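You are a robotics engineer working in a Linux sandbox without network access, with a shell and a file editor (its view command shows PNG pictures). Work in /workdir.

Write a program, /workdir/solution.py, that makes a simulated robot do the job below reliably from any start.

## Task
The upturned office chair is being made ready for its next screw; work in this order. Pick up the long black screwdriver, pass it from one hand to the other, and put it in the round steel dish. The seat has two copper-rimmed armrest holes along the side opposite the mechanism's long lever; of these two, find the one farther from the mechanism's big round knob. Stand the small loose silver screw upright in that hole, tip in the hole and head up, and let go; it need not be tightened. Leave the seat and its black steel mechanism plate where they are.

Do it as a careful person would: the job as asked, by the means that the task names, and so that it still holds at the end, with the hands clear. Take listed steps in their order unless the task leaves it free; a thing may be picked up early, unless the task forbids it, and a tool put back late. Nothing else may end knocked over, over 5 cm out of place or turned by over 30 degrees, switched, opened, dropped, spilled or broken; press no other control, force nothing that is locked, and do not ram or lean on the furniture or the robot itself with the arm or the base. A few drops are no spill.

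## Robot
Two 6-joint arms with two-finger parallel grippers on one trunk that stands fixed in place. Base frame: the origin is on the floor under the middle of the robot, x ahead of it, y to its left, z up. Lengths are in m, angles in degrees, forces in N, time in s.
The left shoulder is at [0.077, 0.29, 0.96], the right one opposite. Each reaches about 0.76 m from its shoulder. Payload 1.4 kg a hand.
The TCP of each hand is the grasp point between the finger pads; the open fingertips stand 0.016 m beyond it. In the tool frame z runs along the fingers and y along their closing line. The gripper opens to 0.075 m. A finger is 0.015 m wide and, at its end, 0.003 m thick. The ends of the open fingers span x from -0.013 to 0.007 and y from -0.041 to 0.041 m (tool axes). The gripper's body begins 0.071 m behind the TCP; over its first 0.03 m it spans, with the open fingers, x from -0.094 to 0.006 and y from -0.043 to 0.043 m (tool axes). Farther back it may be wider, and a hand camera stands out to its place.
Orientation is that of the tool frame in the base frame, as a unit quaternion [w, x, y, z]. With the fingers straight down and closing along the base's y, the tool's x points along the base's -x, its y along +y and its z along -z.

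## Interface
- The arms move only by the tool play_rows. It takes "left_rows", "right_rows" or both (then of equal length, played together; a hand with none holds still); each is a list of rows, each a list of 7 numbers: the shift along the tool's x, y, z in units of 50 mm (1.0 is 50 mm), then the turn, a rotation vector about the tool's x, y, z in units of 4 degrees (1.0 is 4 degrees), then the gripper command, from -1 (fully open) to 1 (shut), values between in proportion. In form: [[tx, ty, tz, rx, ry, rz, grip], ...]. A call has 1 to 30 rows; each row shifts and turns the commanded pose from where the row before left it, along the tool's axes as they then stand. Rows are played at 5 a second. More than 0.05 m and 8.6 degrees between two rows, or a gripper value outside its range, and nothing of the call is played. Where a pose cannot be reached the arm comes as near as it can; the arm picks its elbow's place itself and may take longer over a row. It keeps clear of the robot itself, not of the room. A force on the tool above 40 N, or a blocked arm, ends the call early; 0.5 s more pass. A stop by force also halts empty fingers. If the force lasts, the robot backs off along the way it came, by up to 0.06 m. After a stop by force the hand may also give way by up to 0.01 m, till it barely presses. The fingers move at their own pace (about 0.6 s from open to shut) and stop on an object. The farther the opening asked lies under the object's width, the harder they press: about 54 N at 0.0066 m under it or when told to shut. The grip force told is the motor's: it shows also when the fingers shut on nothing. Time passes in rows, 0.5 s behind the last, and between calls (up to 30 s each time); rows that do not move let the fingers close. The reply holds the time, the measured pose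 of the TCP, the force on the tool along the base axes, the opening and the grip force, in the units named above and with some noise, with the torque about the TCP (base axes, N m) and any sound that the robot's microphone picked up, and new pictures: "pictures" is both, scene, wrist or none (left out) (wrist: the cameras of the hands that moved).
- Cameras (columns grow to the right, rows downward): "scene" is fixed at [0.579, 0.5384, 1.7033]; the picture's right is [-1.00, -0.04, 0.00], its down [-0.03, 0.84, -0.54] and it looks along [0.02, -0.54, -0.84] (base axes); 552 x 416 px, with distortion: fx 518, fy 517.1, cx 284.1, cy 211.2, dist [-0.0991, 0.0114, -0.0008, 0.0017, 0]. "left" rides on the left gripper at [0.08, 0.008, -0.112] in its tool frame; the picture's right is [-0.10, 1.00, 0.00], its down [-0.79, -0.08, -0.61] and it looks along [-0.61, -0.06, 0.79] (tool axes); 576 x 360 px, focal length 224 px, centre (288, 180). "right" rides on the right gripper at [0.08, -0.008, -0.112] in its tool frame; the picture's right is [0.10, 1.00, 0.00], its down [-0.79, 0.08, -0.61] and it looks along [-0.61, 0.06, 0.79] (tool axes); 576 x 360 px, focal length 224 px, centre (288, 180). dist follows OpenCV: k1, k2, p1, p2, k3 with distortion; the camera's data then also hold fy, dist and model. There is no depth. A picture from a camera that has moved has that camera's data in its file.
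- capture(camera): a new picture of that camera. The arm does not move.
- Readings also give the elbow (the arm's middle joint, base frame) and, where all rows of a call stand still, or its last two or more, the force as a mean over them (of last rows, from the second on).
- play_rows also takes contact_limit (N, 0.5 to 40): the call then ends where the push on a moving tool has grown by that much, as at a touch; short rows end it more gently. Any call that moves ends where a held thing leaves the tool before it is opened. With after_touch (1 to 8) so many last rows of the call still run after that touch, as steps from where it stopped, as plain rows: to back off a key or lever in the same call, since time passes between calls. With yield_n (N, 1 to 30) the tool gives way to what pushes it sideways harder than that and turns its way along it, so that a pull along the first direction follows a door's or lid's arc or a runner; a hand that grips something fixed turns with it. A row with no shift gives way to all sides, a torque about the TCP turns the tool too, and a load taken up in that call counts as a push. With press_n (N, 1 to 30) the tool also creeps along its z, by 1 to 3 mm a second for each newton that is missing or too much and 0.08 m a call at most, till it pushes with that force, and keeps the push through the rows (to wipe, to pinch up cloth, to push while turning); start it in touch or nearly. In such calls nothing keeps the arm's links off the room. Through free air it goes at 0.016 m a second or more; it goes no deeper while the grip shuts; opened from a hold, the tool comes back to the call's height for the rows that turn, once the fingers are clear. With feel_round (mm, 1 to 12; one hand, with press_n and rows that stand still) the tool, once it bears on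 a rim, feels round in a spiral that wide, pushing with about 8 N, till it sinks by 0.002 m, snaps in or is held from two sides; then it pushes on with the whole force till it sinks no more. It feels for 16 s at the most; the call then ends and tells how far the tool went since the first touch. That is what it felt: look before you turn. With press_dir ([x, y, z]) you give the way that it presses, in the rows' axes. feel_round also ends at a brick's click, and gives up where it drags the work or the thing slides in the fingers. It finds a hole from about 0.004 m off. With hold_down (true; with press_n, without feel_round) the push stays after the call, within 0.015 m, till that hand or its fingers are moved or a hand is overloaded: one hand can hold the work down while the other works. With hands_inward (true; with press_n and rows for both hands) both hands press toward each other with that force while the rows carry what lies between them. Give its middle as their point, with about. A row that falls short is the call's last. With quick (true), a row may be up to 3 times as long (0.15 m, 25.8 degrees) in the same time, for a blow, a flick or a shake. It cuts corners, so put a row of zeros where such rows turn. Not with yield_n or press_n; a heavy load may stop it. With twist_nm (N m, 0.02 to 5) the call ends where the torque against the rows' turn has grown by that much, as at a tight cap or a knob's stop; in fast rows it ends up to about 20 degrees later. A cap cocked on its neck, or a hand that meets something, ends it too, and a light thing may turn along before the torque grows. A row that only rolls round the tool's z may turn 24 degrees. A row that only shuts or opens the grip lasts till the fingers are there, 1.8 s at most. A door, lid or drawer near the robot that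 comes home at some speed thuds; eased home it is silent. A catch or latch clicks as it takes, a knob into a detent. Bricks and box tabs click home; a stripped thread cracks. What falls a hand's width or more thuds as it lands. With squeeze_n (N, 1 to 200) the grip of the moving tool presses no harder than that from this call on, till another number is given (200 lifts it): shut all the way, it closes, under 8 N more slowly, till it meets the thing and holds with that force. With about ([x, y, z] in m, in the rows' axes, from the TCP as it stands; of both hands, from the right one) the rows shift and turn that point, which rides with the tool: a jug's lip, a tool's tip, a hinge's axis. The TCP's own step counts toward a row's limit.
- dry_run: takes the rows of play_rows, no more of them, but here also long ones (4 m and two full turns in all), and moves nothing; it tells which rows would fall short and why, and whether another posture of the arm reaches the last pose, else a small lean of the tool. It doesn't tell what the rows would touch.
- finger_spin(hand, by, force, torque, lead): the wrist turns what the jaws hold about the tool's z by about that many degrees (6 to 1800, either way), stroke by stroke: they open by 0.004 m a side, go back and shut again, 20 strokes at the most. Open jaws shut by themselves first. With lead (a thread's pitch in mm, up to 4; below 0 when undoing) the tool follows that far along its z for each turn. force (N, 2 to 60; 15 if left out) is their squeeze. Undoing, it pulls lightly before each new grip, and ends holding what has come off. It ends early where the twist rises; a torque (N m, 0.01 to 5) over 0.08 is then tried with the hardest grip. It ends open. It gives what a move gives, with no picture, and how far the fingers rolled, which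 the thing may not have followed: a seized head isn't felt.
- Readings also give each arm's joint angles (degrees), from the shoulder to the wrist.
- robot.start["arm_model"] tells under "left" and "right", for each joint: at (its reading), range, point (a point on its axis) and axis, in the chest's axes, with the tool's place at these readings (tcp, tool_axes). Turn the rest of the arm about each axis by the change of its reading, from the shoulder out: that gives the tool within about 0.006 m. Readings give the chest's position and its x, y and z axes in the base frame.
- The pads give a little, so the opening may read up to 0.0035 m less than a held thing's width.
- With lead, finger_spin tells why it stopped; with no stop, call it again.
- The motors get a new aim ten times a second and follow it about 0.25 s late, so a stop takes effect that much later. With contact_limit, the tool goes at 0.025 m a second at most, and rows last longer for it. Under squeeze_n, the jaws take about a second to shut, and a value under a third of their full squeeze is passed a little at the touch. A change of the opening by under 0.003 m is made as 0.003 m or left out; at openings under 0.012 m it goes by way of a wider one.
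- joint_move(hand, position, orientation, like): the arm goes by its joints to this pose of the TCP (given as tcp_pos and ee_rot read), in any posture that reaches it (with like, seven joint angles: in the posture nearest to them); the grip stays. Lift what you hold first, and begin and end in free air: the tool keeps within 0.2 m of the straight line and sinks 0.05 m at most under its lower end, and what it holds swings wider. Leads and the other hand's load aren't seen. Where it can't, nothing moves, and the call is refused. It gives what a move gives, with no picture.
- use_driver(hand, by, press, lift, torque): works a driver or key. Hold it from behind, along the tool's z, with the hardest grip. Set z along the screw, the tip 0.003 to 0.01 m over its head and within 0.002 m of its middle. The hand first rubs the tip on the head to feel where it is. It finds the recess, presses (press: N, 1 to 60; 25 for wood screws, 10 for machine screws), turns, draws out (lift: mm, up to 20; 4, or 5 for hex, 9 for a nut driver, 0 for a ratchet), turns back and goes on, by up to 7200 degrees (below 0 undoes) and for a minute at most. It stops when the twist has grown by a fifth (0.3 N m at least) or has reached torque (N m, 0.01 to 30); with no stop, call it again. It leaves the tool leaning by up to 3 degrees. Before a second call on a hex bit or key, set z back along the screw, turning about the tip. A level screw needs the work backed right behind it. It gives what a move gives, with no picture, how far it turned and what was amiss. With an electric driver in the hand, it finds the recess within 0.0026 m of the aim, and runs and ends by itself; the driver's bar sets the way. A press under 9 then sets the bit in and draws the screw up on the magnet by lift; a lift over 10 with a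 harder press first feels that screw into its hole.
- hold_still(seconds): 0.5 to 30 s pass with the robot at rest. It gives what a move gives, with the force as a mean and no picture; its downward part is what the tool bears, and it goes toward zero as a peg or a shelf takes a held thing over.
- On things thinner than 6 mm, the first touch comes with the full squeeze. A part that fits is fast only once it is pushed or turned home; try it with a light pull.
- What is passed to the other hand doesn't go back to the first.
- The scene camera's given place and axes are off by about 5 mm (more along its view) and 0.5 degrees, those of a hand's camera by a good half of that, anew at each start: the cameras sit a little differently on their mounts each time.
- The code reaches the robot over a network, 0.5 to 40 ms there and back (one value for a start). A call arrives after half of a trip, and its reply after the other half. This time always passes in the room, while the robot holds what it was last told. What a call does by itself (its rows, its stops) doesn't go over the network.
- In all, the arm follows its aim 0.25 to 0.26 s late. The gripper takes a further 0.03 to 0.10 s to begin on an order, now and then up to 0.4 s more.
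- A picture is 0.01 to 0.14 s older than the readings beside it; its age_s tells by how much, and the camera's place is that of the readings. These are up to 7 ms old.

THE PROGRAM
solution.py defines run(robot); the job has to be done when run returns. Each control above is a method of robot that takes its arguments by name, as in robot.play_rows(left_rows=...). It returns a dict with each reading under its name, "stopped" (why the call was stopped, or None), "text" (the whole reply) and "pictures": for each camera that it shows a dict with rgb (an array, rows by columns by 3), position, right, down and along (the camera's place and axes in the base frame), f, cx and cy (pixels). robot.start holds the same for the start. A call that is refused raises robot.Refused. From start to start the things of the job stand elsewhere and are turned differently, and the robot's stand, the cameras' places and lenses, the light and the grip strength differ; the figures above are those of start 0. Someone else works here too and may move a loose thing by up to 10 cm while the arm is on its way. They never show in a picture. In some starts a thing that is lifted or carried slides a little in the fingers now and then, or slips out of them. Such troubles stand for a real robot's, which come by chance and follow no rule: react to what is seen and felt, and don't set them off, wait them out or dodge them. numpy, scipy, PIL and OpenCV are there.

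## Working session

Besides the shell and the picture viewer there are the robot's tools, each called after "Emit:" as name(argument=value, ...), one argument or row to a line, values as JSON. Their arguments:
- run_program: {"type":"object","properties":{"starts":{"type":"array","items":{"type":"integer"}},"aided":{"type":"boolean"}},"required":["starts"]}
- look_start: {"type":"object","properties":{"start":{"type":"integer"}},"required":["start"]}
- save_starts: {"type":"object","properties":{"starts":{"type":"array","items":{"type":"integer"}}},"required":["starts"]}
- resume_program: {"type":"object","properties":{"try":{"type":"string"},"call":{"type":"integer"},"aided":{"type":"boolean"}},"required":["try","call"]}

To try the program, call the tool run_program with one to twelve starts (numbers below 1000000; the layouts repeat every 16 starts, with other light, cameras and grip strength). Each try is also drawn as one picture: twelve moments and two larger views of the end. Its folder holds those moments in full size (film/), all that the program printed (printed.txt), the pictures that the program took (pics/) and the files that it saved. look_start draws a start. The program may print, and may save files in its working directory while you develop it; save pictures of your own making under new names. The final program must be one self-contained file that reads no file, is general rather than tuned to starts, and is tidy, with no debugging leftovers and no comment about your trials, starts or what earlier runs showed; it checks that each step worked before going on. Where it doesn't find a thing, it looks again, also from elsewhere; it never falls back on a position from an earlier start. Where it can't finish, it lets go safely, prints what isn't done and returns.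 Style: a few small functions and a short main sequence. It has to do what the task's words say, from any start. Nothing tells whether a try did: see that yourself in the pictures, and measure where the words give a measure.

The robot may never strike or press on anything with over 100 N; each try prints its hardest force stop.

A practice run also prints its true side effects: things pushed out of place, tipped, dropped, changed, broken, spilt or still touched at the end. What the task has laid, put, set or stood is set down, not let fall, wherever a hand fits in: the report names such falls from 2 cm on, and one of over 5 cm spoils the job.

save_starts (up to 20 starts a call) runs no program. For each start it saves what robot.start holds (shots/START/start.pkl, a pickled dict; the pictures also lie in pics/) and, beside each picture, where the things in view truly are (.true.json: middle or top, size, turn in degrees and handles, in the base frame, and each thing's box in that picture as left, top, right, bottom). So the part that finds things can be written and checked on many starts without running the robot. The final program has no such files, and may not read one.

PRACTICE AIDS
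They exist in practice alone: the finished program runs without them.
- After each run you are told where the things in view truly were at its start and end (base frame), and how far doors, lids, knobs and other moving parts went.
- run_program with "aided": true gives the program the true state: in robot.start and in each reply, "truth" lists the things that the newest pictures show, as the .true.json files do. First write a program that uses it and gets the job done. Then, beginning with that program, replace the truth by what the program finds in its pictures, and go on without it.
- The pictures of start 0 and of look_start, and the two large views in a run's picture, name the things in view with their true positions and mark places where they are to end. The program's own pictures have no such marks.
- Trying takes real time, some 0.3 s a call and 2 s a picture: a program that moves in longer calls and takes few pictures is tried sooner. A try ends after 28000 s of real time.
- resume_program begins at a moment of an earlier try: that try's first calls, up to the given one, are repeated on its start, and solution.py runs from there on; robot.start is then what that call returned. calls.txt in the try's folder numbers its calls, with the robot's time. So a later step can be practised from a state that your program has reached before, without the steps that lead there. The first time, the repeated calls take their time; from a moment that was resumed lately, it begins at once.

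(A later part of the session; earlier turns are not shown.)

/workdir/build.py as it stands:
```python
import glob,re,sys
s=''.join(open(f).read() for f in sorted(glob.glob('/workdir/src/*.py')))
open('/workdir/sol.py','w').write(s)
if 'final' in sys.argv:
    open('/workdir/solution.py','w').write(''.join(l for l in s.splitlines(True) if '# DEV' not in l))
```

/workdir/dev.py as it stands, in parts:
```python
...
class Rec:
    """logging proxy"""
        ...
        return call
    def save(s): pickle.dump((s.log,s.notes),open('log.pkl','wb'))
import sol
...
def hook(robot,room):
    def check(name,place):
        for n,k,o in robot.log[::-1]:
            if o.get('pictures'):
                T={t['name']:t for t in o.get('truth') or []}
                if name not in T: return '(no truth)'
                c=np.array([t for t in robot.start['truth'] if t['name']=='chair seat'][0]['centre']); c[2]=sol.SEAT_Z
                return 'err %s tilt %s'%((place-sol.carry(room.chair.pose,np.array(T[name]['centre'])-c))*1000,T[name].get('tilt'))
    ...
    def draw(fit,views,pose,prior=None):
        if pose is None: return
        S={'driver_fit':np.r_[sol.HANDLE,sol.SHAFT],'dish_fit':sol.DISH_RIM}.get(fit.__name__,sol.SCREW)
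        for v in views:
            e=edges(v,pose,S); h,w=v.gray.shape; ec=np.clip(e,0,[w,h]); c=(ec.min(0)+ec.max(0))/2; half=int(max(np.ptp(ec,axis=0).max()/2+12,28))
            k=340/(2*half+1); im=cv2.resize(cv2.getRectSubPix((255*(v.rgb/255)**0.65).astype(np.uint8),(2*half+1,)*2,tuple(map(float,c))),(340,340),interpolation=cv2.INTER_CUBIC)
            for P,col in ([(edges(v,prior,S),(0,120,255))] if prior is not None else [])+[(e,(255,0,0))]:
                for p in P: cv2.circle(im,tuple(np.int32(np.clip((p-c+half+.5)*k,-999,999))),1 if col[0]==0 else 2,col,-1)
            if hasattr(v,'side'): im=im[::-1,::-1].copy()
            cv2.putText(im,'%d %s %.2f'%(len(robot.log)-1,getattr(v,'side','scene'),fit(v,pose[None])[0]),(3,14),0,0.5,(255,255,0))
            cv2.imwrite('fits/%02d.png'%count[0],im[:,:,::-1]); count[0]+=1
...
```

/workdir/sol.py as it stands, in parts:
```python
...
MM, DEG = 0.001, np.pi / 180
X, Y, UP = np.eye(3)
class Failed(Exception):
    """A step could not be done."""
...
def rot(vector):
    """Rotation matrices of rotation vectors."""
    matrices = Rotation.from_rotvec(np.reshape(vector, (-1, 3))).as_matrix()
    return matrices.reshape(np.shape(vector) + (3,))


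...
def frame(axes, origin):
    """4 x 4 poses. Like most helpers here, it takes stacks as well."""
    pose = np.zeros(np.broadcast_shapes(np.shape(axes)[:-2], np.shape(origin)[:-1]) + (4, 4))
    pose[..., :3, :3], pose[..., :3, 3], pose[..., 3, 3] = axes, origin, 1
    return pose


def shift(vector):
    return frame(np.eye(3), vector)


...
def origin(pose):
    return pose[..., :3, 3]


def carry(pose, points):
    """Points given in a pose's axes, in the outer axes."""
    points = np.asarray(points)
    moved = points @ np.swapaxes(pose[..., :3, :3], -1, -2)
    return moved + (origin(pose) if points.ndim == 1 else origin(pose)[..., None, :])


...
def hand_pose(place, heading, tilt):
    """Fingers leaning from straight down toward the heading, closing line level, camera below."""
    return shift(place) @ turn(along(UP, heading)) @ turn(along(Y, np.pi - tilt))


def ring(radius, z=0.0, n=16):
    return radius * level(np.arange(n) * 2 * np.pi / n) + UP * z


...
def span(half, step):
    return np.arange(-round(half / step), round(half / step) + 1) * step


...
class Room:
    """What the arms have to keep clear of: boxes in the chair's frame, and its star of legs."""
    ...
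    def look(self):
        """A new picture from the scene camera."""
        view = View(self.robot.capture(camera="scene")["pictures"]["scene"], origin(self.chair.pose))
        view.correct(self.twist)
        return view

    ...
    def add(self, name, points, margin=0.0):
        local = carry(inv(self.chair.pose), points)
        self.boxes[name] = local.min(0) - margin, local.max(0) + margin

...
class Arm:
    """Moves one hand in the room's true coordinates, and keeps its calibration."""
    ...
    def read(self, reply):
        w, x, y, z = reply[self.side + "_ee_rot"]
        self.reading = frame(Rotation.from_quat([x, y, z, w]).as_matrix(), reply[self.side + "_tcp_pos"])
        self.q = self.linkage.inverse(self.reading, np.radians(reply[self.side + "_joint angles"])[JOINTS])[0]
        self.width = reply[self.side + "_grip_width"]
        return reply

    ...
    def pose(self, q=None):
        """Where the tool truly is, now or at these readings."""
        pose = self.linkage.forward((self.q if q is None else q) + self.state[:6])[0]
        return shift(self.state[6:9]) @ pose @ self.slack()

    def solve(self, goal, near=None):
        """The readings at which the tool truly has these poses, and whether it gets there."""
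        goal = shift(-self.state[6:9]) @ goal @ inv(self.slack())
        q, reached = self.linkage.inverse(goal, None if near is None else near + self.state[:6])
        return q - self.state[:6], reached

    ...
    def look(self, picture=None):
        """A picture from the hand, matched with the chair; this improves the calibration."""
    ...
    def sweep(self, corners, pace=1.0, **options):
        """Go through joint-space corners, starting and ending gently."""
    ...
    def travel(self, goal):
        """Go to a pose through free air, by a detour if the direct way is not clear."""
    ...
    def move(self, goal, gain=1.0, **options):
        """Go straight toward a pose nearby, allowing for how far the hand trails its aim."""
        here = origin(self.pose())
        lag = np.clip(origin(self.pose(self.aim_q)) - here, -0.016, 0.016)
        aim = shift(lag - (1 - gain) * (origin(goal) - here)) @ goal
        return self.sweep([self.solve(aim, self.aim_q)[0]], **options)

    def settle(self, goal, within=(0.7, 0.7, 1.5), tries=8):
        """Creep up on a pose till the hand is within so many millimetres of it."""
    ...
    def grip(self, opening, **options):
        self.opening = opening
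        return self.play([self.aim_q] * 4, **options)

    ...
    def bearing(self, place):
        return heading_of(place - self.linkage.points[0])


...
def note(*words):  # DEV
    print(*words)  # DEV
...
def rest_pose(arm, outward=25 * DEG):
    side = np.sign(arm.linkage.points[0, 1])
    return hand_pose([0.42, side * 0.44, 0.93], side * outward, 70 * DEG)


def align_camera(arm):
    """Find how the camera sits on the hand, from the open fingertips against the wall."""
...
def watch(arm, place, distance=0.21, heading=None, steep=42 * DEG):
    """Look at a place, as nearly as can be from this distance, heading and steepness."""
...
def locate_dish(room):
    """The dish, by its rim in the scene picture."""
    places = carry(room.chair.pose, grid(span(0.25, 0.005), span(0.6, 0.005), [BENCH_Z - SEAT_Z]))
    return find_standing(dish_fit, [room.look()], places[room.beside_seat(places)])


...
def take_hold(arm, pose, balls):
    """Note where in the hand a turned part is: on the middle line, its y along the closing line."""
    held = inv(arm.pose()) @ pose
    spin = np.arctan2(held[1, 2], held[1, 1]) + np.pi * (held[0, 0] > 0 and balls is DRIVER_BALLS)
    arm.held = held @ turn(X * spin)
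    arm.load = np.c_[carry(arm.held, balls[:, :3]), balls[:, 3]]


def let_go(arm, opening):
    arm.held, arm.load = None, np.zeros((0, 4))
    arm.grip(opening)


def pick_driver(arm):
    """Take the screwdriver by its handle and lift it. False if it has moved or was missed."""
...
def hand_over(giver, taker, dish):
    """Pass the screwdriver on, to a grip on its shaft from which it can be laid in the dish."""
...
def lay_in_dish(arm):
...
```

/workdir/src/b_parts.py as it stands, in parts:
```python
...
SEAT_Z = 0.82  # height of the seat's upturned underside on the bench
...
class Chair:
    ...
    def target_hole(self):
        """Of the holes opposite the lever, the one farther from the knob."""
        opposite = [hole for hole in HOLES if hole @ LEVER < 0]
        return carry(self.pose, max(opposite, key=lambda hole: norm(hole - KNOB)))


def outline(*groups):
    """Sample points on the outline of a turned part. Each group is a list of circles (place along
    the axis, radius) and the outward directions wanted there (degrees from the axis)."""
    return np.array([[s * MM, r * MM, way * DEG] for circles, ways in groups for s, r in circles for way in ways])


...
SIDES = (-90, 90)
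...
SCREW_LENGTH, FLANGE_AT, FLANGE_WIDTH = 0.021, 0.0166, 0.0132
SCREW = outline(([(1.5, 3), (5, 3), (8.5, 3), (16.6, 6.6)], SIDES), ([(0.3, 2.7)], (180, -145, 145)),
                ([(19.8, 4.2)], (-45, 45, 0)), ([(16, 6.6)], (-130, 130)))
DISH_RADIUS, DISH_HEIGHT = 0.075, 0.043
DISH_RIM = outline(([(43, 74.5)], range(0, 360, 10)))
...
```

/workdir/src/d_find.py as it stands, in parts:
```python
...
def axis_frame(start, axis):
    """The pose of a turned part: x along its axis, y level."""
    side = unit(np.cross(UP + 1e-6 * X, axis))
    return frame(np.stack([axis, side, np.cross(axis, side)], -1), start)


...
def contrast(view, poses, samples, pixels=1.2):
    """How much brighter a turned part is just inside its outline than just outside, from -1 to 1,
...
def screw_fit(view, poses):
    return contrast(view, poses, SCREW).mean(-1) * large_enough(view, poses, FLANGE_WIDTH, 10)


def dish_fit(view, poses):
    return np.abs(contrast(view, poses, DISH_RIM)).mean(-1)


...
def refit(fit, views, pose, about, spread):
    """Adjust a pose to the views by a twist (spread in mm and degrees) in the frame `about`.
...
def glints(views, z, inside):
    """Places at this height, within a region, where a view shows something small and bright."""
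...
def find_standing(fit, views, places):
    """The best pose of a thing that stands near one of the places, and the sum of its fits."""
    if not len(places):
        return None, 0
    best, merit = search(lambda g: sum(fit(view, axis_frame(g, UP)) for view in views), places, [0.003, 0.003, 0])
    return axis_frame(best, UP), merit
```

View /workdir/viz/m.png

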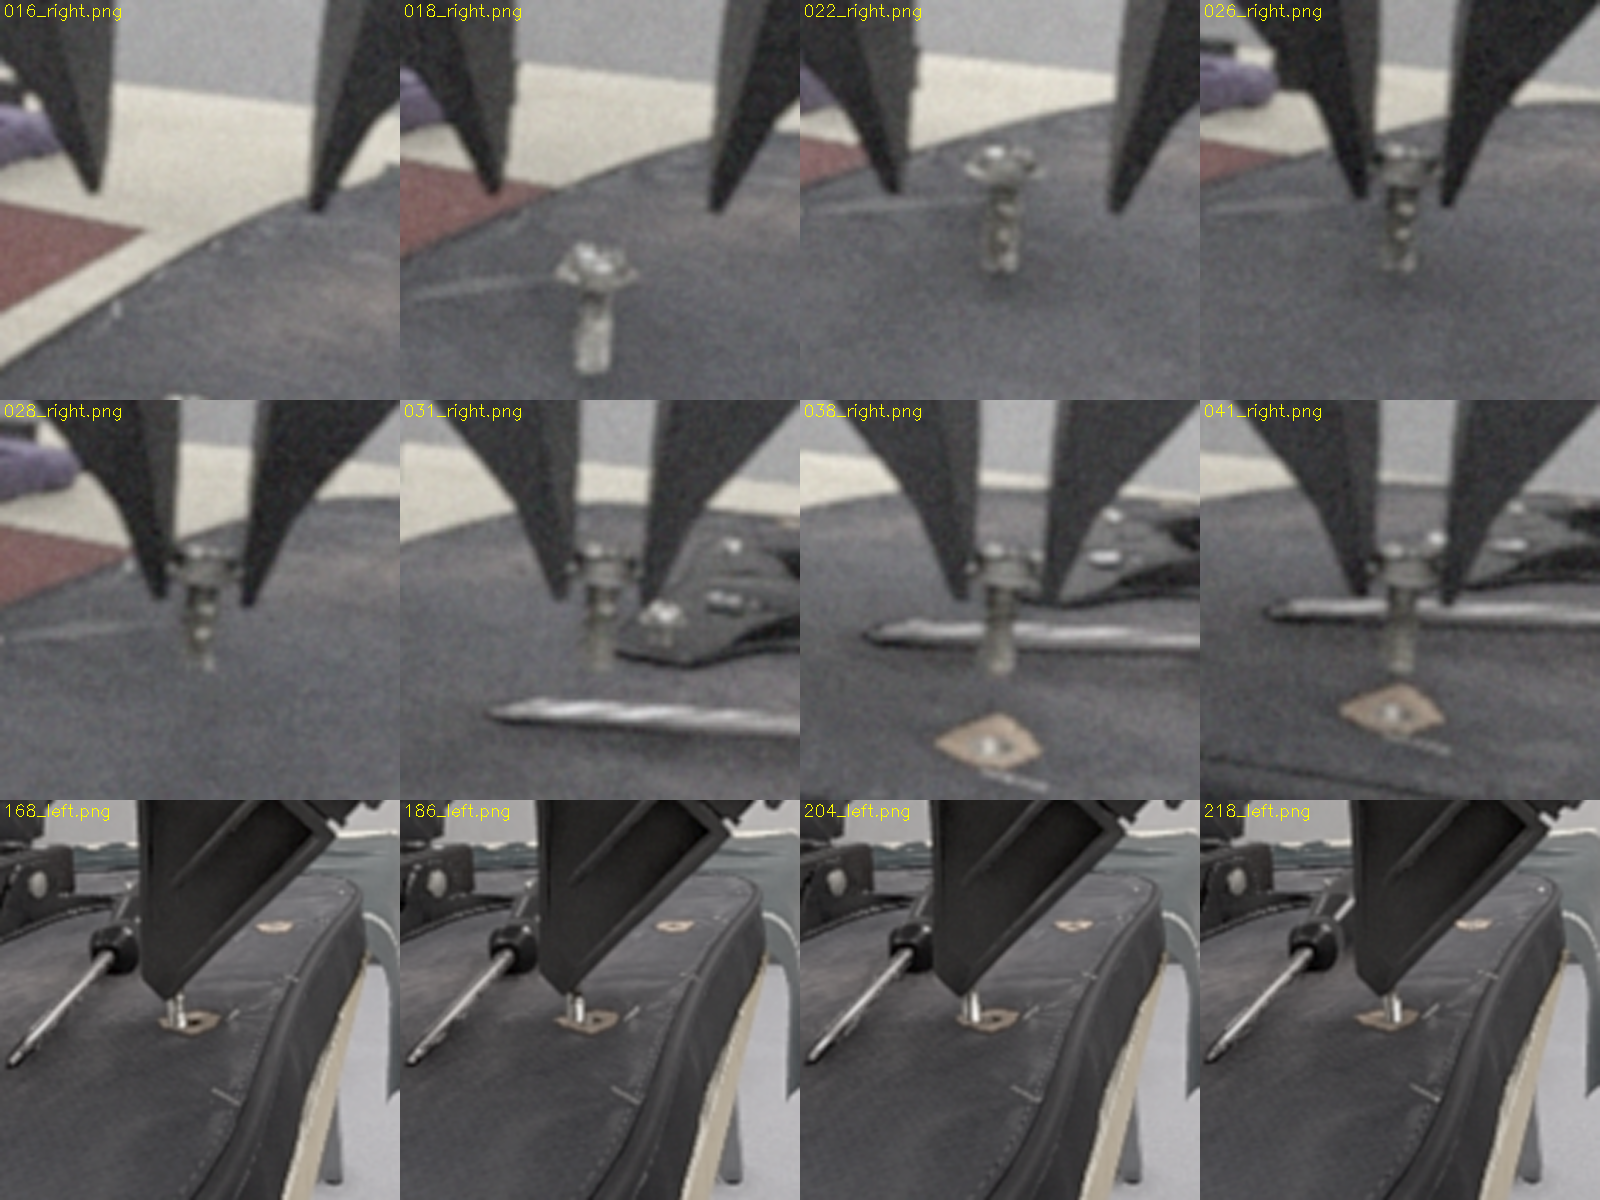

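```bash
cd /workdir && cat > src/h_screw.py <<'E'


# ---------------------------------------------------------------- the screw

FLANGE_IN_HAND = MM * np.array([-1, 0, 9])
SCREW_BALLS = MM * np.array([[12, 0, 0, -12]])
SEATED = 0.007  # how deep the tip stands in the hole


def grip_on_screw(tip, heading, tilt):
    return hand_pose(tip + UP * FLANGE_AT, heading, tilt) @ shift(-FLANGE_IN_HAND)


def survey(arms, place):
    """Views of a place from both hands and the scene camera."""
    views = []
    for arm, outward in zip(arms, (-1, 1)):
        views.append(watch(arm, place, 0.24, arm.bearing(place) + outward * 10 * DEG))
    return views + [arms[0].room.look()]


def locate_screw(arms):
    """The screw standing on the seat."""
    room = arms[0].room
    for place in [-0.14, 0.13, 0], [-0.14, -0.1, 0], [-0.05, 0.2, 0]:
        views = survey(arms, carry(room.chair.pose, place))
        screw, fit = find_standing(screw_fit, views, glints(views, SEAT_Z + 0.018, room.on_seat) - UP * 0.018)
        note("screw %.2f" % fit, [round(float(screw_fit(v, screw[None])[0]), 2) for v in views], check("loose screw", carry(screw, X * 0.0103)))  # DEV
        if fit > 1.2:
            return screw
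    raise Failed("the screw was not found")


def plan_screw(arms, tip, hole):
    """The arm, the hand's tilt and its headings at the screw and at the hole."""
    tilts, turns, plans = np.arange(30, 54, 2) * DEG, span(40 * DEG, 5 * DEG)[:, None], []
    for arm in arms:
        merit, headings = -((tilts - 46 * DEG) / (20 * DEG)) ** 2, []
        for place in tip, hole:
            ease = arm.ease(grip_on_screw(place, arm.bearing(place) + turns, tilts), ["screw"]) - turns ** 2
            merit = merit + ease.max(0)
            headings.append(arm.bearing(place) + turns[ease.argmax(0), 0])
        k = merit.argmax()
        note(arm.side, "merit %.2f tilt %.0f" % (merit[k], tilts[k] / DEG), np.array(headings)[:, k] / DEG)  # DEV
        plans.append((merit[k], arm, tilts[k], headings[0][k], headings[1][k]))
    return max(plans, key=lambda plan: plan[0])[1:]


def pick_screw(arm, screw, heading, tilt):
    """Take the screw by its flange and lift it. False if it has moved or was missed."""
    arm.opening, views = 0.035, []
    arm.travel(shift(UP * 0.045) @ grip_on_screw(origin(screw), heading, tilt))
    for height, within in (0.016, (1.5, 1.5, 3)), (0, (0.7, 0.7, 1.2)):
        views.append(arm.look())
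        screw, fit = refit(screw_fit, views, screw, shift(origin(screw)), [3, 3, 0, 0, 0, 0])
        note("refit %.2f" % fit, views[-1].marks_seen, check("loose screw", carry(screw, X * 0.0103)))  # DEV
        if fit < 0.5:
            return False
        arm.settle(shift(UP * height) @ grip_on_screw(origin(screw), heading, tilt), within)
    arm.look()
    arm.settle(grip_on_screw(origin(screw), heading, tilt), (0.7, 0.7, 1.2))
    take_hold(arm, screw, SCREW_BALLS)
    arm.held[1, 3] = 0
    arm.grip(0, squeeze_n=10)
    arm.grip(0, squeeze_n=200)
    note("gripped", arm.width, origin(arm.held) / MM)  # DEV
    arm.move(shift(UP * 0.03) @ arm.pose())
    return 0.009 < arm.width < 0.015


def feel_for_hole(arm, hole, heading, tilt):
    """Set the tip down just short of the hole and let it slide on till it sinks in."""
    axes, goal = rot(UP * heading), hand_pose(hole, heading, tilt) @ shift(-origin(arm.held))
    for aside in MM * np.array([0, 0.8, -0.8, 1.6, -1.6]):
        arm.settle(shift(axes @ [-2 * MM, aside, 2.5 * MM]) @ goal, (0.6, 0.6, 1.5))
        trace = []  # DEV
        for _ in range(14):
            ahead, across, height = (origin(arm.pose() @ arm.held) - hole) @ axes
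            trace.append(np.round(np.array([ahead, across, height]) / MM, 1).tolist())  # DEV
            if height < -0.004:
                note("in", trace)  # DEV
                return True
            if ahead > 0.003:
                break
            step = [0, 0.5 * (aside - across) * (height > -0.001), -1.5 * MM]
            arm.sweep([arm.solve(shift(axes @ step) @ arm.pose(arm.aim_q), arm.aim_q)[0]])
        note("missed", trace)  # DEV
        arm.sweep([arm.solve(shift(UP * 0.016) @ goal, arm.aim_q)[0]])
    return False


def stand_in_hole(arm, heading, tilt):
    hole = arm.room.chair.target_hole()
    goal = hand_pose(hole, heading, tilt) @ shift(-origin(arm.held))
    arm.move(shift(UP * 0.028) @ goal)
    arm.look()
    arm.settle(shift(UP * 0.008) @ goal, (1.5, 1.5, 2))
    side_view = watch(arm.other, hole, 0.17, heading + np.sign(arm.linkage.points[0, 1]) * 75 * DEG, 25 * DEG)
    view = arm.look()
    screw = arm.pose() @ arm.held
    note("held", view.marks_seen, side_view.marks_seen, check("loose screw", carry(screw, X * 0.0103)))  # DEV
    screw, fit = refit(shank_fit, [view, side_view], screw, frame(rot(UP * heading), origin(screw)), [2, 0.5, 1.5, 0, 0, 0])
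    note("held %.2f" % fit, check("loose screw", carry(screw, X * 0.0103)), origin(inv(arm.pose()) @ screw) / MM)  # DEV
    take_hold(arm, screw, SCREW_BALLS)
    if not feel_for_hole(arm, hole, heading, tilt):
        return False
    arm.look()
    note("in", check("loose screw", carry(arm.pose() @ arm.held, X * 0.0103)))  # DEV
    let_go(arm, 0.03)
    arm.move(shift(UP * 0.04) @ arm.pose())
    views = [arm.look(), arm.other.look()]
    screw, fit = refit(head_fit, views, axis_frame(hole - UP * SEATED, UP), shift(hole), [1, 1, 3, 0, 0, 0])
    note("stands %.2f" % fit, (origin(screw) - hole) / MM, check("loose screw", carry(screw, X * 0.0103)))  # DEV
    return True
E
cat > src/i_main.py <<'E'


# ---------------------------------------------------------------- the job

def do_job(room, left, right):
    align_camera(right)
    align_camera(left)
    dish = origin(locate_dish(room)[0])
    room.add("dish", dish + np.r_[ring(0.07), ring(0.07, DISH_HEIGHT)])
    screw = locate_screw((left, right))
    room.add("screw", origin(screw) + np.r_[ring(0.007), ring(0.007, SCREW_LENGTH)])
    left.travel(rest_pose(left))
    if not any(pick_driver(right) for _ in range(3)):
        raise Failed("pick")
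    if not hand_over(right, left, dish):
        raise Failed("hand over")
    lay_in_dish(left)
    for _ in range(3):
        screw = locate_screw((left, right))
        room.add("screw", origin(screw) + np.r_[ring(0.007), ring(0.007, SCREW_LENGTH)])
        left.travel(rest_pose(left))
        right.travel(rest_pose(right))
        arm, tilt, at_screw, at_hole = plan_screw((left, right), origin(screw), room.chair.target_hole())
        if pick_screw(arm, screw, at_screw, tilt):
            break
    else:
        raise Failed("pick screw")
    del room.boxes["screw"]
    stand_in_hole(arm, at_hole, tilt)
    left.travel(rest_pose(left))
    right.travel(rest_pose(right))


def run(robot):
    try:
        room = Room(robot)
        getattr(robot, "hook", id)(room)  # DEV
        left, right = Arm(robot, "left", room), Arm(robot, "right", room)
        left.other, right.other = right, left
        do_job(room, left, right)
    except (Failed, robot.Refused) as trouble:
        print("Not done:", trouble)
E
python3 - <<'E'
import re
p='/workdir/src/b_parts.py'; s=open(p).read()
s=s.replace('''SCREW = outline(([(1.5, 3), (5, 3), (8.5, 3), (16.6, 6.6)], SIDES), ([(0.3, 2.7)], (180, -145, 145)),
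                ([(19.8, 4.2)], (-45, 45, 0)), ([(16, 6.6)], (-130, 130)))
''','''SHANK = outline(([(1.5, 3), (4, 3), (7, 3)], SIDES), ([(0.3, 2.7)], (180, -145, 145)))
HEAD = outline(([(16.6, 6.6)], SIDES), ([(19.8, 4.2)], (-45, 45, 0)), ([(16, 6.6)], (-130, 130)))
SCREW = np.r_[SHANK, HEAD]
''')
open(p,'w').write(s)
p='/workdir/src/d_find.py'; s=open(p).read()
s=s.replace('''def dish_fit(''','''def shank_fit(view, poses):
    return contrast(view, poses, SHANK).mean(-1)


def head_fit(view, poses):
    return contrast(view, poses, HEAD).mean(-1)


def dish_fit(''')
open(p,'w').write(s)
p='/workdir/dev.py'; s=open(p).read()
s=s.replace("'dish_fit':sol.DISH_RIM}","'dish_fit':sol.DISH_RIM,'shank_fit':sol.SHANK,'head_fit':sol.HEAD}")
s=s.replace("    def save(s):","    def hook(s,room): hook(s,room)\n    def save(s):")
open(p,'w').write(s)
E
cat > solution.py <<'E'
import sys; sys.path.insert(0,'/workdir')
import dev, sol
def run(robot):
    robot=dev.Rec(robot)
    try: sol.run(robot)
    finally: robot.save()
E
cp solution.py devdriver.py; python3 build.py && python3 -c "import sol"; nproc; free -g; df -h /workdir | tail -1
```

```text
2
               total        used        free      shared  buff/cache   available
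Mem:               3           0           3           0           0           3
Swap:              0           0           0
/dev/vda        252G  1.8G   80G   3% /
```

Emit:
run_program(
  starts=[0,1,3,5],
  aided=true,
)

```text
start 0: the program ran to its end; ended at 221 s after 138 calls; force stops 0; side effects: none; picture: runs/013_start0/film.png
truly, at the start (base frame, m): black screwdriver middle [0.651, -0.13, 0.831], turned -84.0 degrees; screw dish middle [0.641, 0.18, 0.772], turned 173.0 degrees; loose screw middle [0.676, 0.017, 0.83], turned -132.0 degrees; chair seat middle [0.793, -0.18, 0.788], turned -90.0 degrees; chair mechanism middle [0.786, -0.169, 0.84], turned -90.0 degrees; castor socket middle [0.438, -0.116, 1.229], turned to -0.0 degrees (shut 0.0, open 360.0)
truly, at the end (base frame, m): black screwdriver middle [0.614, 0.189, 0.79], turned -10.0 degrees; screw dish middle [0.643, 0.18, 0.772], turned 172.0 degrees; loose screw middle [0.603, -0.076, 0.824], turned -156.0 degrees; chair seat middle [0.793, -0.18, 0.788], turned -90.0 degrees; chair mechanism middle [0.786, -0.169, 0.84], turned -90.0 degrees; leverless-side knob-end plate screw middle [0.711, -0.274, 0.824], turned 90.0 degrees; tilt tension knob middle [0.783, -0.247, 0.912], turned to 720.0 degrees (shut 0.0, open 1800.0); leatherette sheet middle [0.803, 0.374, 0.75], its own corners [[0.531, 0.55, 0.738], [0.579, 0.182, 0.75], [1.06, 0.192, 0.75], [1.08, 0.57, 0.75]], 100% lying open; castor socket middle [0.438, -0.116, 1.229], turned to -0.0 degrees (shut 0.0, open 360.0); cream curtain cloth middle [0.813, 0.55, 0.751], its own corners [[0.551, 0.75, 0.714], [0.544, 0.379, 0.744], [1.069, 0.39, 0.751], [1.093, 0.755, 0.75]], 99% lying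 open; tilt housing middle [0.785, -0.188, 0.877], turned to -0.0 degrees (shut 0.0, open 12.0)
truly, parts that move: castor socket turns from 0 (shut) to 360 (open) degrees: -0 at the start, -0 to -0 on the way, -0 at the end; tilt tension knob turns from 0 (shut) to 1800 (open) degrees: 720 at the start, 720 to 720 on the way, 720 at the end; tilt housing turns from 0 (shut) to 12 (open) degrees: -0 at the start, -0 to -0 on the way, -0 at the end; gas lift slides from 0 (shut) to 100 (open) mm: 70 at the start, 70 to 70 on the way, 70 at the end; star base turns from 0 (shut) to 360 (open) degrees: 40 at the start, 40 to 40 on the way, 40 at the end; castor socket turns from 0 (shut) to 360 (open) degrees: -0 at the start, -0 to -0 on the way, -0 at the end; castor socket turns from 0 (shut) to 360 (open) degrees: -0 at the start, -0 to -0 on the way, -0 at the end; height lever turns from 0 (shut) to 7 (open) degrees: -0 at the start, -0 to -0 on the way, -0 at the end
right mount [ 0.3 -0.6  1.7] [0.97, 0.97]
left mount [ 0.9 -2.1 -3.7] [0.97, 0.96]
[10] screw 1.90 [0.99, 0.24, 0.66] err [ 0.2 -0.1  0.3] tilt 0
[14] driver 0.92 err [ 2.3 -5.8 -0.2] tilt 5
[14] pick spin -25 lean 0 merit -0.51
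[16] refit 0.68 err [ 0.2 -1.  -0.2] tilt 5
[20] refit 0.60 err [ 0.  -1.5 -0.2] tilt 5
[25] refit 0.60 err [ 0.2 -0.4 -0.2] tilt 5
[27] gripped 0.033 [48.2 -1.1  9.9]
[28] handover [-0.147, 0.163, 0.06] [122.   0. -58.  -0.] [-0.3]
[32] in giver 0.60 7 err [ 0.1  0.3 -0.8] tilt 29
[34] for taker 0.69 6 err [-5.2 -2.2 -0. ] tilt 29
[37] for taker 0.83 5 err [-1.7  0.9 -3. ] tilt 29
[41] taker width 0.0047 [162.4  -6.    1.2]
[45] dish 0.83 err [ 1.  -1.2  0. ] tilt 1
[47] dish 0.83 5 err [ 3.  -3.4 -2.5] tilt 1
[47] held err [-3.  -1.5 -2.6] tilt 32
[54] down [ 5.9 -0.9  3. ] err [-3.3 -2.4 -4.3] tilt 29
[57] laid err [-7.6 -4.6 -5.6] tilt 8
[62] screw 2.57 [0.98, 0.93, 0.66] err [ 0.1 -1.5  0.3] tilt 0
[64] left merit -0.29 tilt 52 [-14.6 -35.1]
[64] right merit -0.26 tilt 50 [22.3 22.1]
[66] refit 0.96 4 err [ 1.4 -0.4  0.3] tilt 0
[69] refit 0.80 5 err [-0.9 -1.2  0.3] tilt 0
[88] gripped 0.0115 [ 4.8  0.  14.5]
[97] held 0 4 err [-2.  -1.4  2.6] tilt 2
[97] held 0.44 err [-0.3  0.9 -5.3] tilt 2 [ 9.1  1.4 21.5]
[115] missed [[-2.8, -0.6, 2.5], [-2.4, -0.6, 2.7], [-1.6, -0.3, 2.9], [-0.8, -0.1, 3.4], [-1.3, -0.6, 2.1], [-1.7, -0.0, 1.5], [-1.2, -0.3, 1.7], [-0.7, 0.3, 2.1], [0.1, 0.2, 2.4], [-0.5, -0.2, 1.2], [-0.4, 0.2, 0.8], [0.0, 0.3, 0.4], [0.3, -0.1, 0.3], [0.6, -0.2, -0.4]]
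[131] in [[-2.1, 0.4, 3.7], [-2.1, 0.4, 3.0], [-1.5, 1.4, 3.1], [-1.1, 1.4, 2.8], [-0.6, 0.6, 2.1], [-0.8, 0.8, -0.6], [-0.2, 0.9, -0.7], [-0.4, 0.9, -2.9], [-0.8, 1.1, -3.9], [-1.4, 0.9, -5.4]]
[132] in err [-1.1  2.1 -6.4] tilt 1
[136] stands 0.67 [ -0.8  -2.  -16.1] err [-4.1 -8.  -9.8] tilt 70

start 1: the program ran to its end; ended at 215 s after 129 calls; force stops 0; side effects: none; picture: runs/013_start1/film.png
truly, at the start (base frame, m): black screwdriver middle [0.651, -0.18, 0.831], turned -84.0 degrees; screw dish middle [0.709, 0.132, 0.772], turned 85.0 degrees; loose screw middle [0.573, -0.111, 0.83], turned 112.0 degrees; chair seat middle [0.793, -0.23, 0.788], turned -90.0 degrees; chair mechanism middle [0.786, -0.219, 0.84], turned -90.0 degrees; castor socket middle [0.438, -0.166, 1.229], turned to -0.0 degrees (shut 0.0, open 360.0)
truly, at the end (base frame, m): black screwdriver middle [0.67, 0.089, 0.799], turned -21.0 degrees; screw dish middle [0.709, 0.132, 0.772], turned 85.0 degrees; loose screw middle [0.599, -0.132, 0.826], turned 113.0 degrees; chair seat middle [0.793, -0.23, 0.788], turned -90.0 degrees; chair mechanism middle [0.786, -0.219, 0.84], turned -90.0 degrees; leverless-side knob-end plate screw middle [0.711, -0.324, 0.824], turned 90.0 degrees; leatherette sheet middle [0.803, 0.324, 0.75], its own corners [[0.532, 0.5, 0.738], [0.579, 0.132, 0.751], [1.06, 0.142, 0.75], [1.08, 0.52, 0.75]], 100% lying open; cream curtain cloth middle [0.813, 0.5, 0.751], its own corners [[0.551, 0.7, 0.714], [0.544, 0.329, 0.744], [1.069, 0.34, 0.751], [1.093, 0.704, 0.75]], 99% lying open; tilt tension knob middle [0.783, -0.297, 0.912], turned to 720.0 degrees (shut 0.0, open 1800.0); castor socket middle [0.438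, -0.166, 1.229], turned to -0.0 degrees (shut 0.0, open 360.0); castor socket middle [0.72, 0.131, 1.229], turned to -0.0 degrees (shut 0.0, open 360.0); tilt housing middle [0.785, -0.238, 0.877], turned to -0.0 degrees (shut 0.0, open 12.0); leverless-side knobless-end plate screw middle [0.711, -0.114, 0.824], turned 90.0 degrees
truly, parts that move: castor socket turns from 0 (shut) to 360 (open) degrees: -0 at the start, -0 to -0 on the way, -0 at the end; tilt tension knob turns from 0 (shut) to 1800 (open) degrees: 720 at the start, 720 to 720 on the way, 720 at the end; tilt housing turns from 0 (shut) to 12 (open) degrees: -0 at the start, -0 to -0 on the way, -0 at the end; gas lift slides from 0 (shut) to 100 (open) mm: 70 at the start, 70 to 70 on the way, 70 at the end; tilt lock slides from 0 (shut) to 12 (open) mm: 0 at the start, 0 to 0 on the way, 0 at the end; castor socket turns from 0 (shut) to 360 (open) degrees: -0 at the start, -0 to -0 on the way, -0 at the end; castor socket turns from 0 (shut) to 360 (open) degrees: -0 at the start, -0 to -0 on the way, -0 at the end; star base turns from 0 (shut) to 360 (open) degrees: 40 at the start, 40 to 40 on the way, 40 at the end
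right mount [-1.2 -1.2 -1.1] [0.94, 0.94]
left mount [-4.7  2.1 -1. ] [0.97, 0.95]
[10] screw 1.92 [0.9, 0.99, 0.03] err [ 0.9 -0.   0.3] tilt 0
[14] driver 0.91 err [ 0.1  0.1 -0.2] tilt 5
[14] pick spin -25 lean 0 merit -0.51
[16] refit 0.65 err [ 0.1  0.2 -0.2] tilt 5
[19] refit 0.63 err [ 0.1 -0.1 -0.2] tilt 5
[25] refit 0.59 err [ 0.2 -1.7 -0.2] tilt 5
[27] gripped 0.033 [50.2 -0.7 10.5]
[28] handover [-0.15, 0.063, 0.06] [125.  -0. -70.   0.] [-0.3]
[33] in giver 0.60 6 err [-2.1 -2.9  1.3] tilt 41
[35] for taker 0.67 10 err [-3.3 -2.1 -1.5] tilt 41
[38] for taker 0.80 10 err [-0.4 -1.5 -1.7] tilt 41
[46] taker width 0.0021 [185.9  52.7 -10.8]
[50] dish 0.86 err [2.3 4.  0. ] tilt 1
[52] dish 0.47 3 err [-1.2 -2.8 -1.5] tilt 1
[52] held err [ 0.3  6.7 -1.6] tilt 48
[60] down [ 11.9 -33.1  68.9] err [-0.1  5.9 -1.5] tilt 48
[63] laid err [  0.5  49.7 -13.6] tilt 80
[68] screw 1.85 [0.88, 0.96, 0.0] err [1.1 0.2 0.3] tilt 0
STOP call 69 play_rows stopped in row 25 (left hand): the arm was blocked; the commanded pose is now the measured one
[70] left merit -0.39 tilt 52 [-38.9 -38.9]
[70] right merit -0.00 tilt 46 [20.3 17.3]
[72] refit 0.99 8 err [-0.4 -0.1  0.3] tilt 0
[75] refit 0.95 5 err [ 0.3 -0.6  0.3] tilt 0
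[84] gripped 0.0117 [10.3  0.  19.8]
[92] held 7 6 err [ 0.9 -0.   0.7] tilt 0
[92] held 0.62 err [-0.   0.3 -0.9] tilt 0 [12.   0.5 20.3]
[107] missed [[-1.4, -0.3, 2.9], [-0.6, -0.1, 2.9], [-0.7, 0.1, 2.4], [-1.1, 0.1, 1.6], [-1.4, -0.1, -0.4], [-0.8, 0.2, -0.8], [0.1, -0.1, -1.3], [1.1, -0.1, -0.6], [1.6, -0.0, -0.8], [3.1, 0.3, -1.2]]
[122] in [[-1.7, 1.0, 1.3], [-2.5, 0.8, 0.2], [-2.0, 0.9, 0.4], [-0.8, 0.9, 0.6], [-1.0, 1.1, -0.6], [-1.3, 1.0, -1.1], [-0.4, 0.9, -1.5], [-0.0, 0.7, -4.0]]
[123] in err [ 1.   0.2 -1.4] tilt 0
[127] stands 0.69 [ 0.3 -0.8 -5.1] err [ 1.  -0.8 -0.8] tilt 0

start 3: the program ran to its end; ended at 186 s after 107 calls; force stops 0; side effects: none; picture: runs/013_start3/film.png
truly, at the start (base frame, m): black screwdriver middle [0.651, -0.23, 0.831], turned -84.0 degrees; screw dish middle [0.676, 0.076, 0.772], turned 8.0 degrees; loose screw middle [0.708, -0.069, 0.83], turned -165.0 degrees; chair seat middle [0.793, -0.28, 0.788], turned -90.0 degrees; chair mechanism middle [0.786, -0.269, 0.84], turned -90.0 degrees; castor socket middle [0.438, -0.216, 1.229], turned to -0.0 degrees (shut 0.0, open 360.0)
truly, at the end (base frame, m): black screwdriver middle [0.649, 0.084, 0.791], turned -21.0 degrees; screw dish middle [0.678, 0.076, 0.772], turned 7.0 degrees; loose screw middle [0.604, -0.177, 0.824], turned -174.0 degrees; chair seat middle [0.793, -0.28, 0.788], turned -90.0 degrees; chair mechanism middle [0.786, -0.269, 0.84], turned -90.0 degrees; leverless-side knob-end plate screw middle [0.711, -0.374, 0.824], turned 90.0 degrees; castor socket middle [0.438, -0.216, 1.229], turned to -0.0 degrees (shut 0.0, open 360.0); tilt tension knob middle [0.783, -0.347, 0.912], turned to 720.0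 degrees (shut 0.0, open 1800.0); tilt housing middle [0.785, -0.288, 0.877], turned to -0.0 degrees (shut 0.0, open 12.0); leverless-side knobless-end plate screw middle [0.711, -0.164, 0.824], turned 90.0 degrees; cream curtain cloth middle [0.813, 0.45, 0.751], its own corners [[0.549, 0.65, 0.715], [0.544, 0.278, 0.745], [1.069, 0.29, 0.751], [1.093, 0.654, 0.75]], 99% lying open; gas lift middle [0.783, -0.261, 1.113], slid to 0.07 (shut 0.0, open 0.1); leatherette sheet middle [0.804, 0.274, 0.75], its own corners [[0.532, 0.449, 0.738], [0.58, 0.081, 0.751], [1.061, 0.092, 0.75], [1.08, 0.47, 0.75]], 100% lying open
truly, parts that move: castor socket turns from 0 (shut) to 360 (open) degrees: -0 at the start, -0 to -0 on the way, -0 at the end; tilt tension knob turns from 0 (shut) to 1800 (open) degrees: 720 at the start, 720 to 720 on the way, 720 at the end; tilt housing turns from 0 (shut) to 12 (open) degrees: -0 at the start, -0 to -0 on the way, -0 at the end; gas lift slides from 0 (shut) to 100 (open) mm: 70 at the start, 70 to 70 on the way, 70 at the end; tilt lock slides from 0 (shut) to 12 (open) mm: 0 at the start, 0 to 0 on the way, 0 at the end; castor socket turns from 0 (shut) to 360 (open) degrees: -0 at the start, -0 to -0 on the way, -0 at the end; castor socket turns from 0 (shut) to 360 (open) degrees: -0 at the start, -0 to -0 on the way, -0 at the end; star base turns from 0 (shut) to 360 (open) degrees: 40 at the start, 40 to 40 on the way, 40 at the end
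right mount [-3.8  0.8 -0. ] [0.98, 0.92]
left mount [-2.6  1.4 -2.1] [0.97, 0.93]
[10] screw 2.45 [0.97, 0.88, 0.6] err [-0.6 -0.9  0.3] tilt 0
[14] driver 0.82 err [ 0.6 -0.  -0.2] tilt 5
[14] pick spin -22 lean 10 merit -0.51
[16] refit 0.67 err [-0.4  0.7 -0.2] tilt 5
[22] refit 0.61 err [-0.2 -3.  -0.2] tilt 5
[27] refit 0.47 err [-0.1 -2.4 -0.2] tilt 5
[29] gripped 0.0328 [49.9 -2.3  9. ]
[30] handover [-0.149, 0.123, 0.06] [125.   0. -82.  -0.] [-0.3]
[32] in giver 0.55 5 err [-1.6 -1.3  0.7] tilt 58
[34] for taker 0.58 8 err [-1.4 -0.1 -1.4] tilt 58
[38] for taker 0.95 7 err [-1.6 -0.5 -1.4] tilt 58
[41] taker width 0.0044 [163.2  -5.7  -0.5]
[45] dish 0.89 err [ 2.5 -2.3  0. ] tilt 1
[47] dish 0.86 3 err [ 5.1 -3.2 -3.9] tilt 1
[47] held err [ 0.1  0.3 -0.8] tilt 64
[55] down [ 3.9 -1.   2.7] err [-1.1  0.4 -5.1] tilt 67
[58] laid err [-4.2  1.9 -8. ] tilt 75
[63] screw 2.41 [0.96, 0.84, 0.61] err [ 0.3 -1.3  0.3] tilt 0
[65] left merit -200.00 tilt 46 [-29.3 -41.4]
[65] right merit -0.87 tilt 52 [20.  12.9]
[67] refit 0.98 4 err [ 1.3 -0.6  0.3] tilt 0
[72] refit 0.81 3 err [ 1.9 -0.2  0.3] tilt 0
[83] gripped 0.0112 [13.3  0.  19.3]
[92] held 6 5 err [ 0.6  0.8 -5.4] tilt 7
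[92] held 0.45 err [-0.7  0.6 -5.1] tilt 7 [13.9  0.1 18.1]
[100] in [[-2.2, -0.4, 2.1], [-2.7, -0.3, 1.3], [-2.9, 0.3, -1.6], [-2.9, 0.3, -2.1], [-2.4, 0.3, -3.2], [-1.7, 0.1, -4.7]]
[101] in err [ 0.1  0.6 -4.4] tilt 7
[105] stands 0.73 [ -0.4  -0.7 -17.2] err [ -4.6  -5.7 -10.9] tilt 70

start 5: the program ran to its end; ended at 29 s after 12 calls; force stops 0; side effects: none; picture: runs/013_start5/film.png
truly, at the start (base frame, m): black screwdriver middle [0.701, -0.18, 0.831], turned -84.0 degrees; screw dish middle [0.752, 0.136, 0.772], turned 179.0 degrees; loose screw middle [0.707, -0.003, 0.83], turned -147.0 degrees; chair seat middle [0.843, -0.23, 0.788], turned -90.0 degrees; chair mechanism middle [0.836, -0.219, 0.84], turned -90.0 degrees; castor socket middle [0.488, -0.166, 1.229], turned to -0.0 degrees (shut 0.0, open 360.0)
truly, at the end (base frame, m): black screwdriver middle [0.701, -0.18, 0.831], turned -84.0 degrees; screw dish middle [0.752, 0.136, 0.772], turned 179.0 degrees; loose screw middle [0.707, -0.003, 0.83], turned -147.0 degrees; leverless-side knobless-end armrest nut middle [0.649, -0.132, 0.819], turned -90.0 degrees; chair seat middle [0.843, -0.23, 0.788], turned -90.0 degrees; chair mechanism middle [0.836, -0.219, 0.84], turned -90.0 degrees; leverless-side knobless-end plate screw middle [0.761, -0.114, 0.824], turned 90.0 degrees; tilt housing middle [0.835, -0.238, 0.877], turned to -0.0 degrees (shut 0.0, open 12.0); tilt tension knob middle [0.833, -0.297, 0.912], turned to 720.0 degrees (shut 0.0, open 1800.0); tilt lock middle [0.886, -0.212, 0.852], slid to 0.0 (shut 0.0, open 0.012); lever-side knobless-end plate screw middle [0.911, -0.114, 0.818], turned -91.0 degrees; gas lift middle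 [0.833, -0.211, 1.113], slid to 0.07 (shut 0.0, open 0.1); castor socket middle [0.488, -0.166, 1.229], turned to -0.0 degrees (shut 0.0, open 360.0); star base middle [0.833, -0.211, 1.192], turned to 40.0 degrees (shut 0.0, open 360.0); castor socket middle [0.77, 0.131, 1.229], turned to -0.0 degrees (shut 0.0, open 360.0); height lever middle [1.057, -0.238, 0.852], turned to -0.0 degrees (shut 0.0, open 7.0)
truly, parts that move: castor socket turns from 0 (shut) to 360 (open) degrees: -0 at the start, -0 to -0 on the way, -0 at the end; tilt tension knob turns from 0 (shut) to 1800 (open) degrees: 720 at the start, 720 to 720 on the way, 720 at the end; tilt housing turns from 0 (shut) to 12 (open) degrees: -0 at the start, -0 to -0 on the way, -0 at the end; tilt lock slides from 0 (shut) to 12 (open) mm: 0 at the start, 0 to 0 on the way, 0 at the end; gas lift slides from 0 (shut) to 100 (open) mm: 70 at the start, 70 to 70 on the way, 70 at the end; castor socket turns from 0 (shut) to 360 (open) degrees: -0 at the start, -0 to -0 on the way, -0 at the end; castor socket turns from 0 (shut) to 360 (open) degrees: -0 at the start, -0 to -0 on the way, -0 at the end; star base turns from 0 (shut) to 360 (open) degrees: 40 at the start, 40 to 40 on the way, 40 at the end
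right mount [-5.3 -1.2 -2.1] [0.98, 0.95]
left mount [-2.9 -0.8  4.8] [0.99, 0.96]
[10] screw 2.43 [0.98, 0.82, 0.63] err [0.  0.6 0.3] tilt 0
Not done: the right hand cannot reach where it has to go
```

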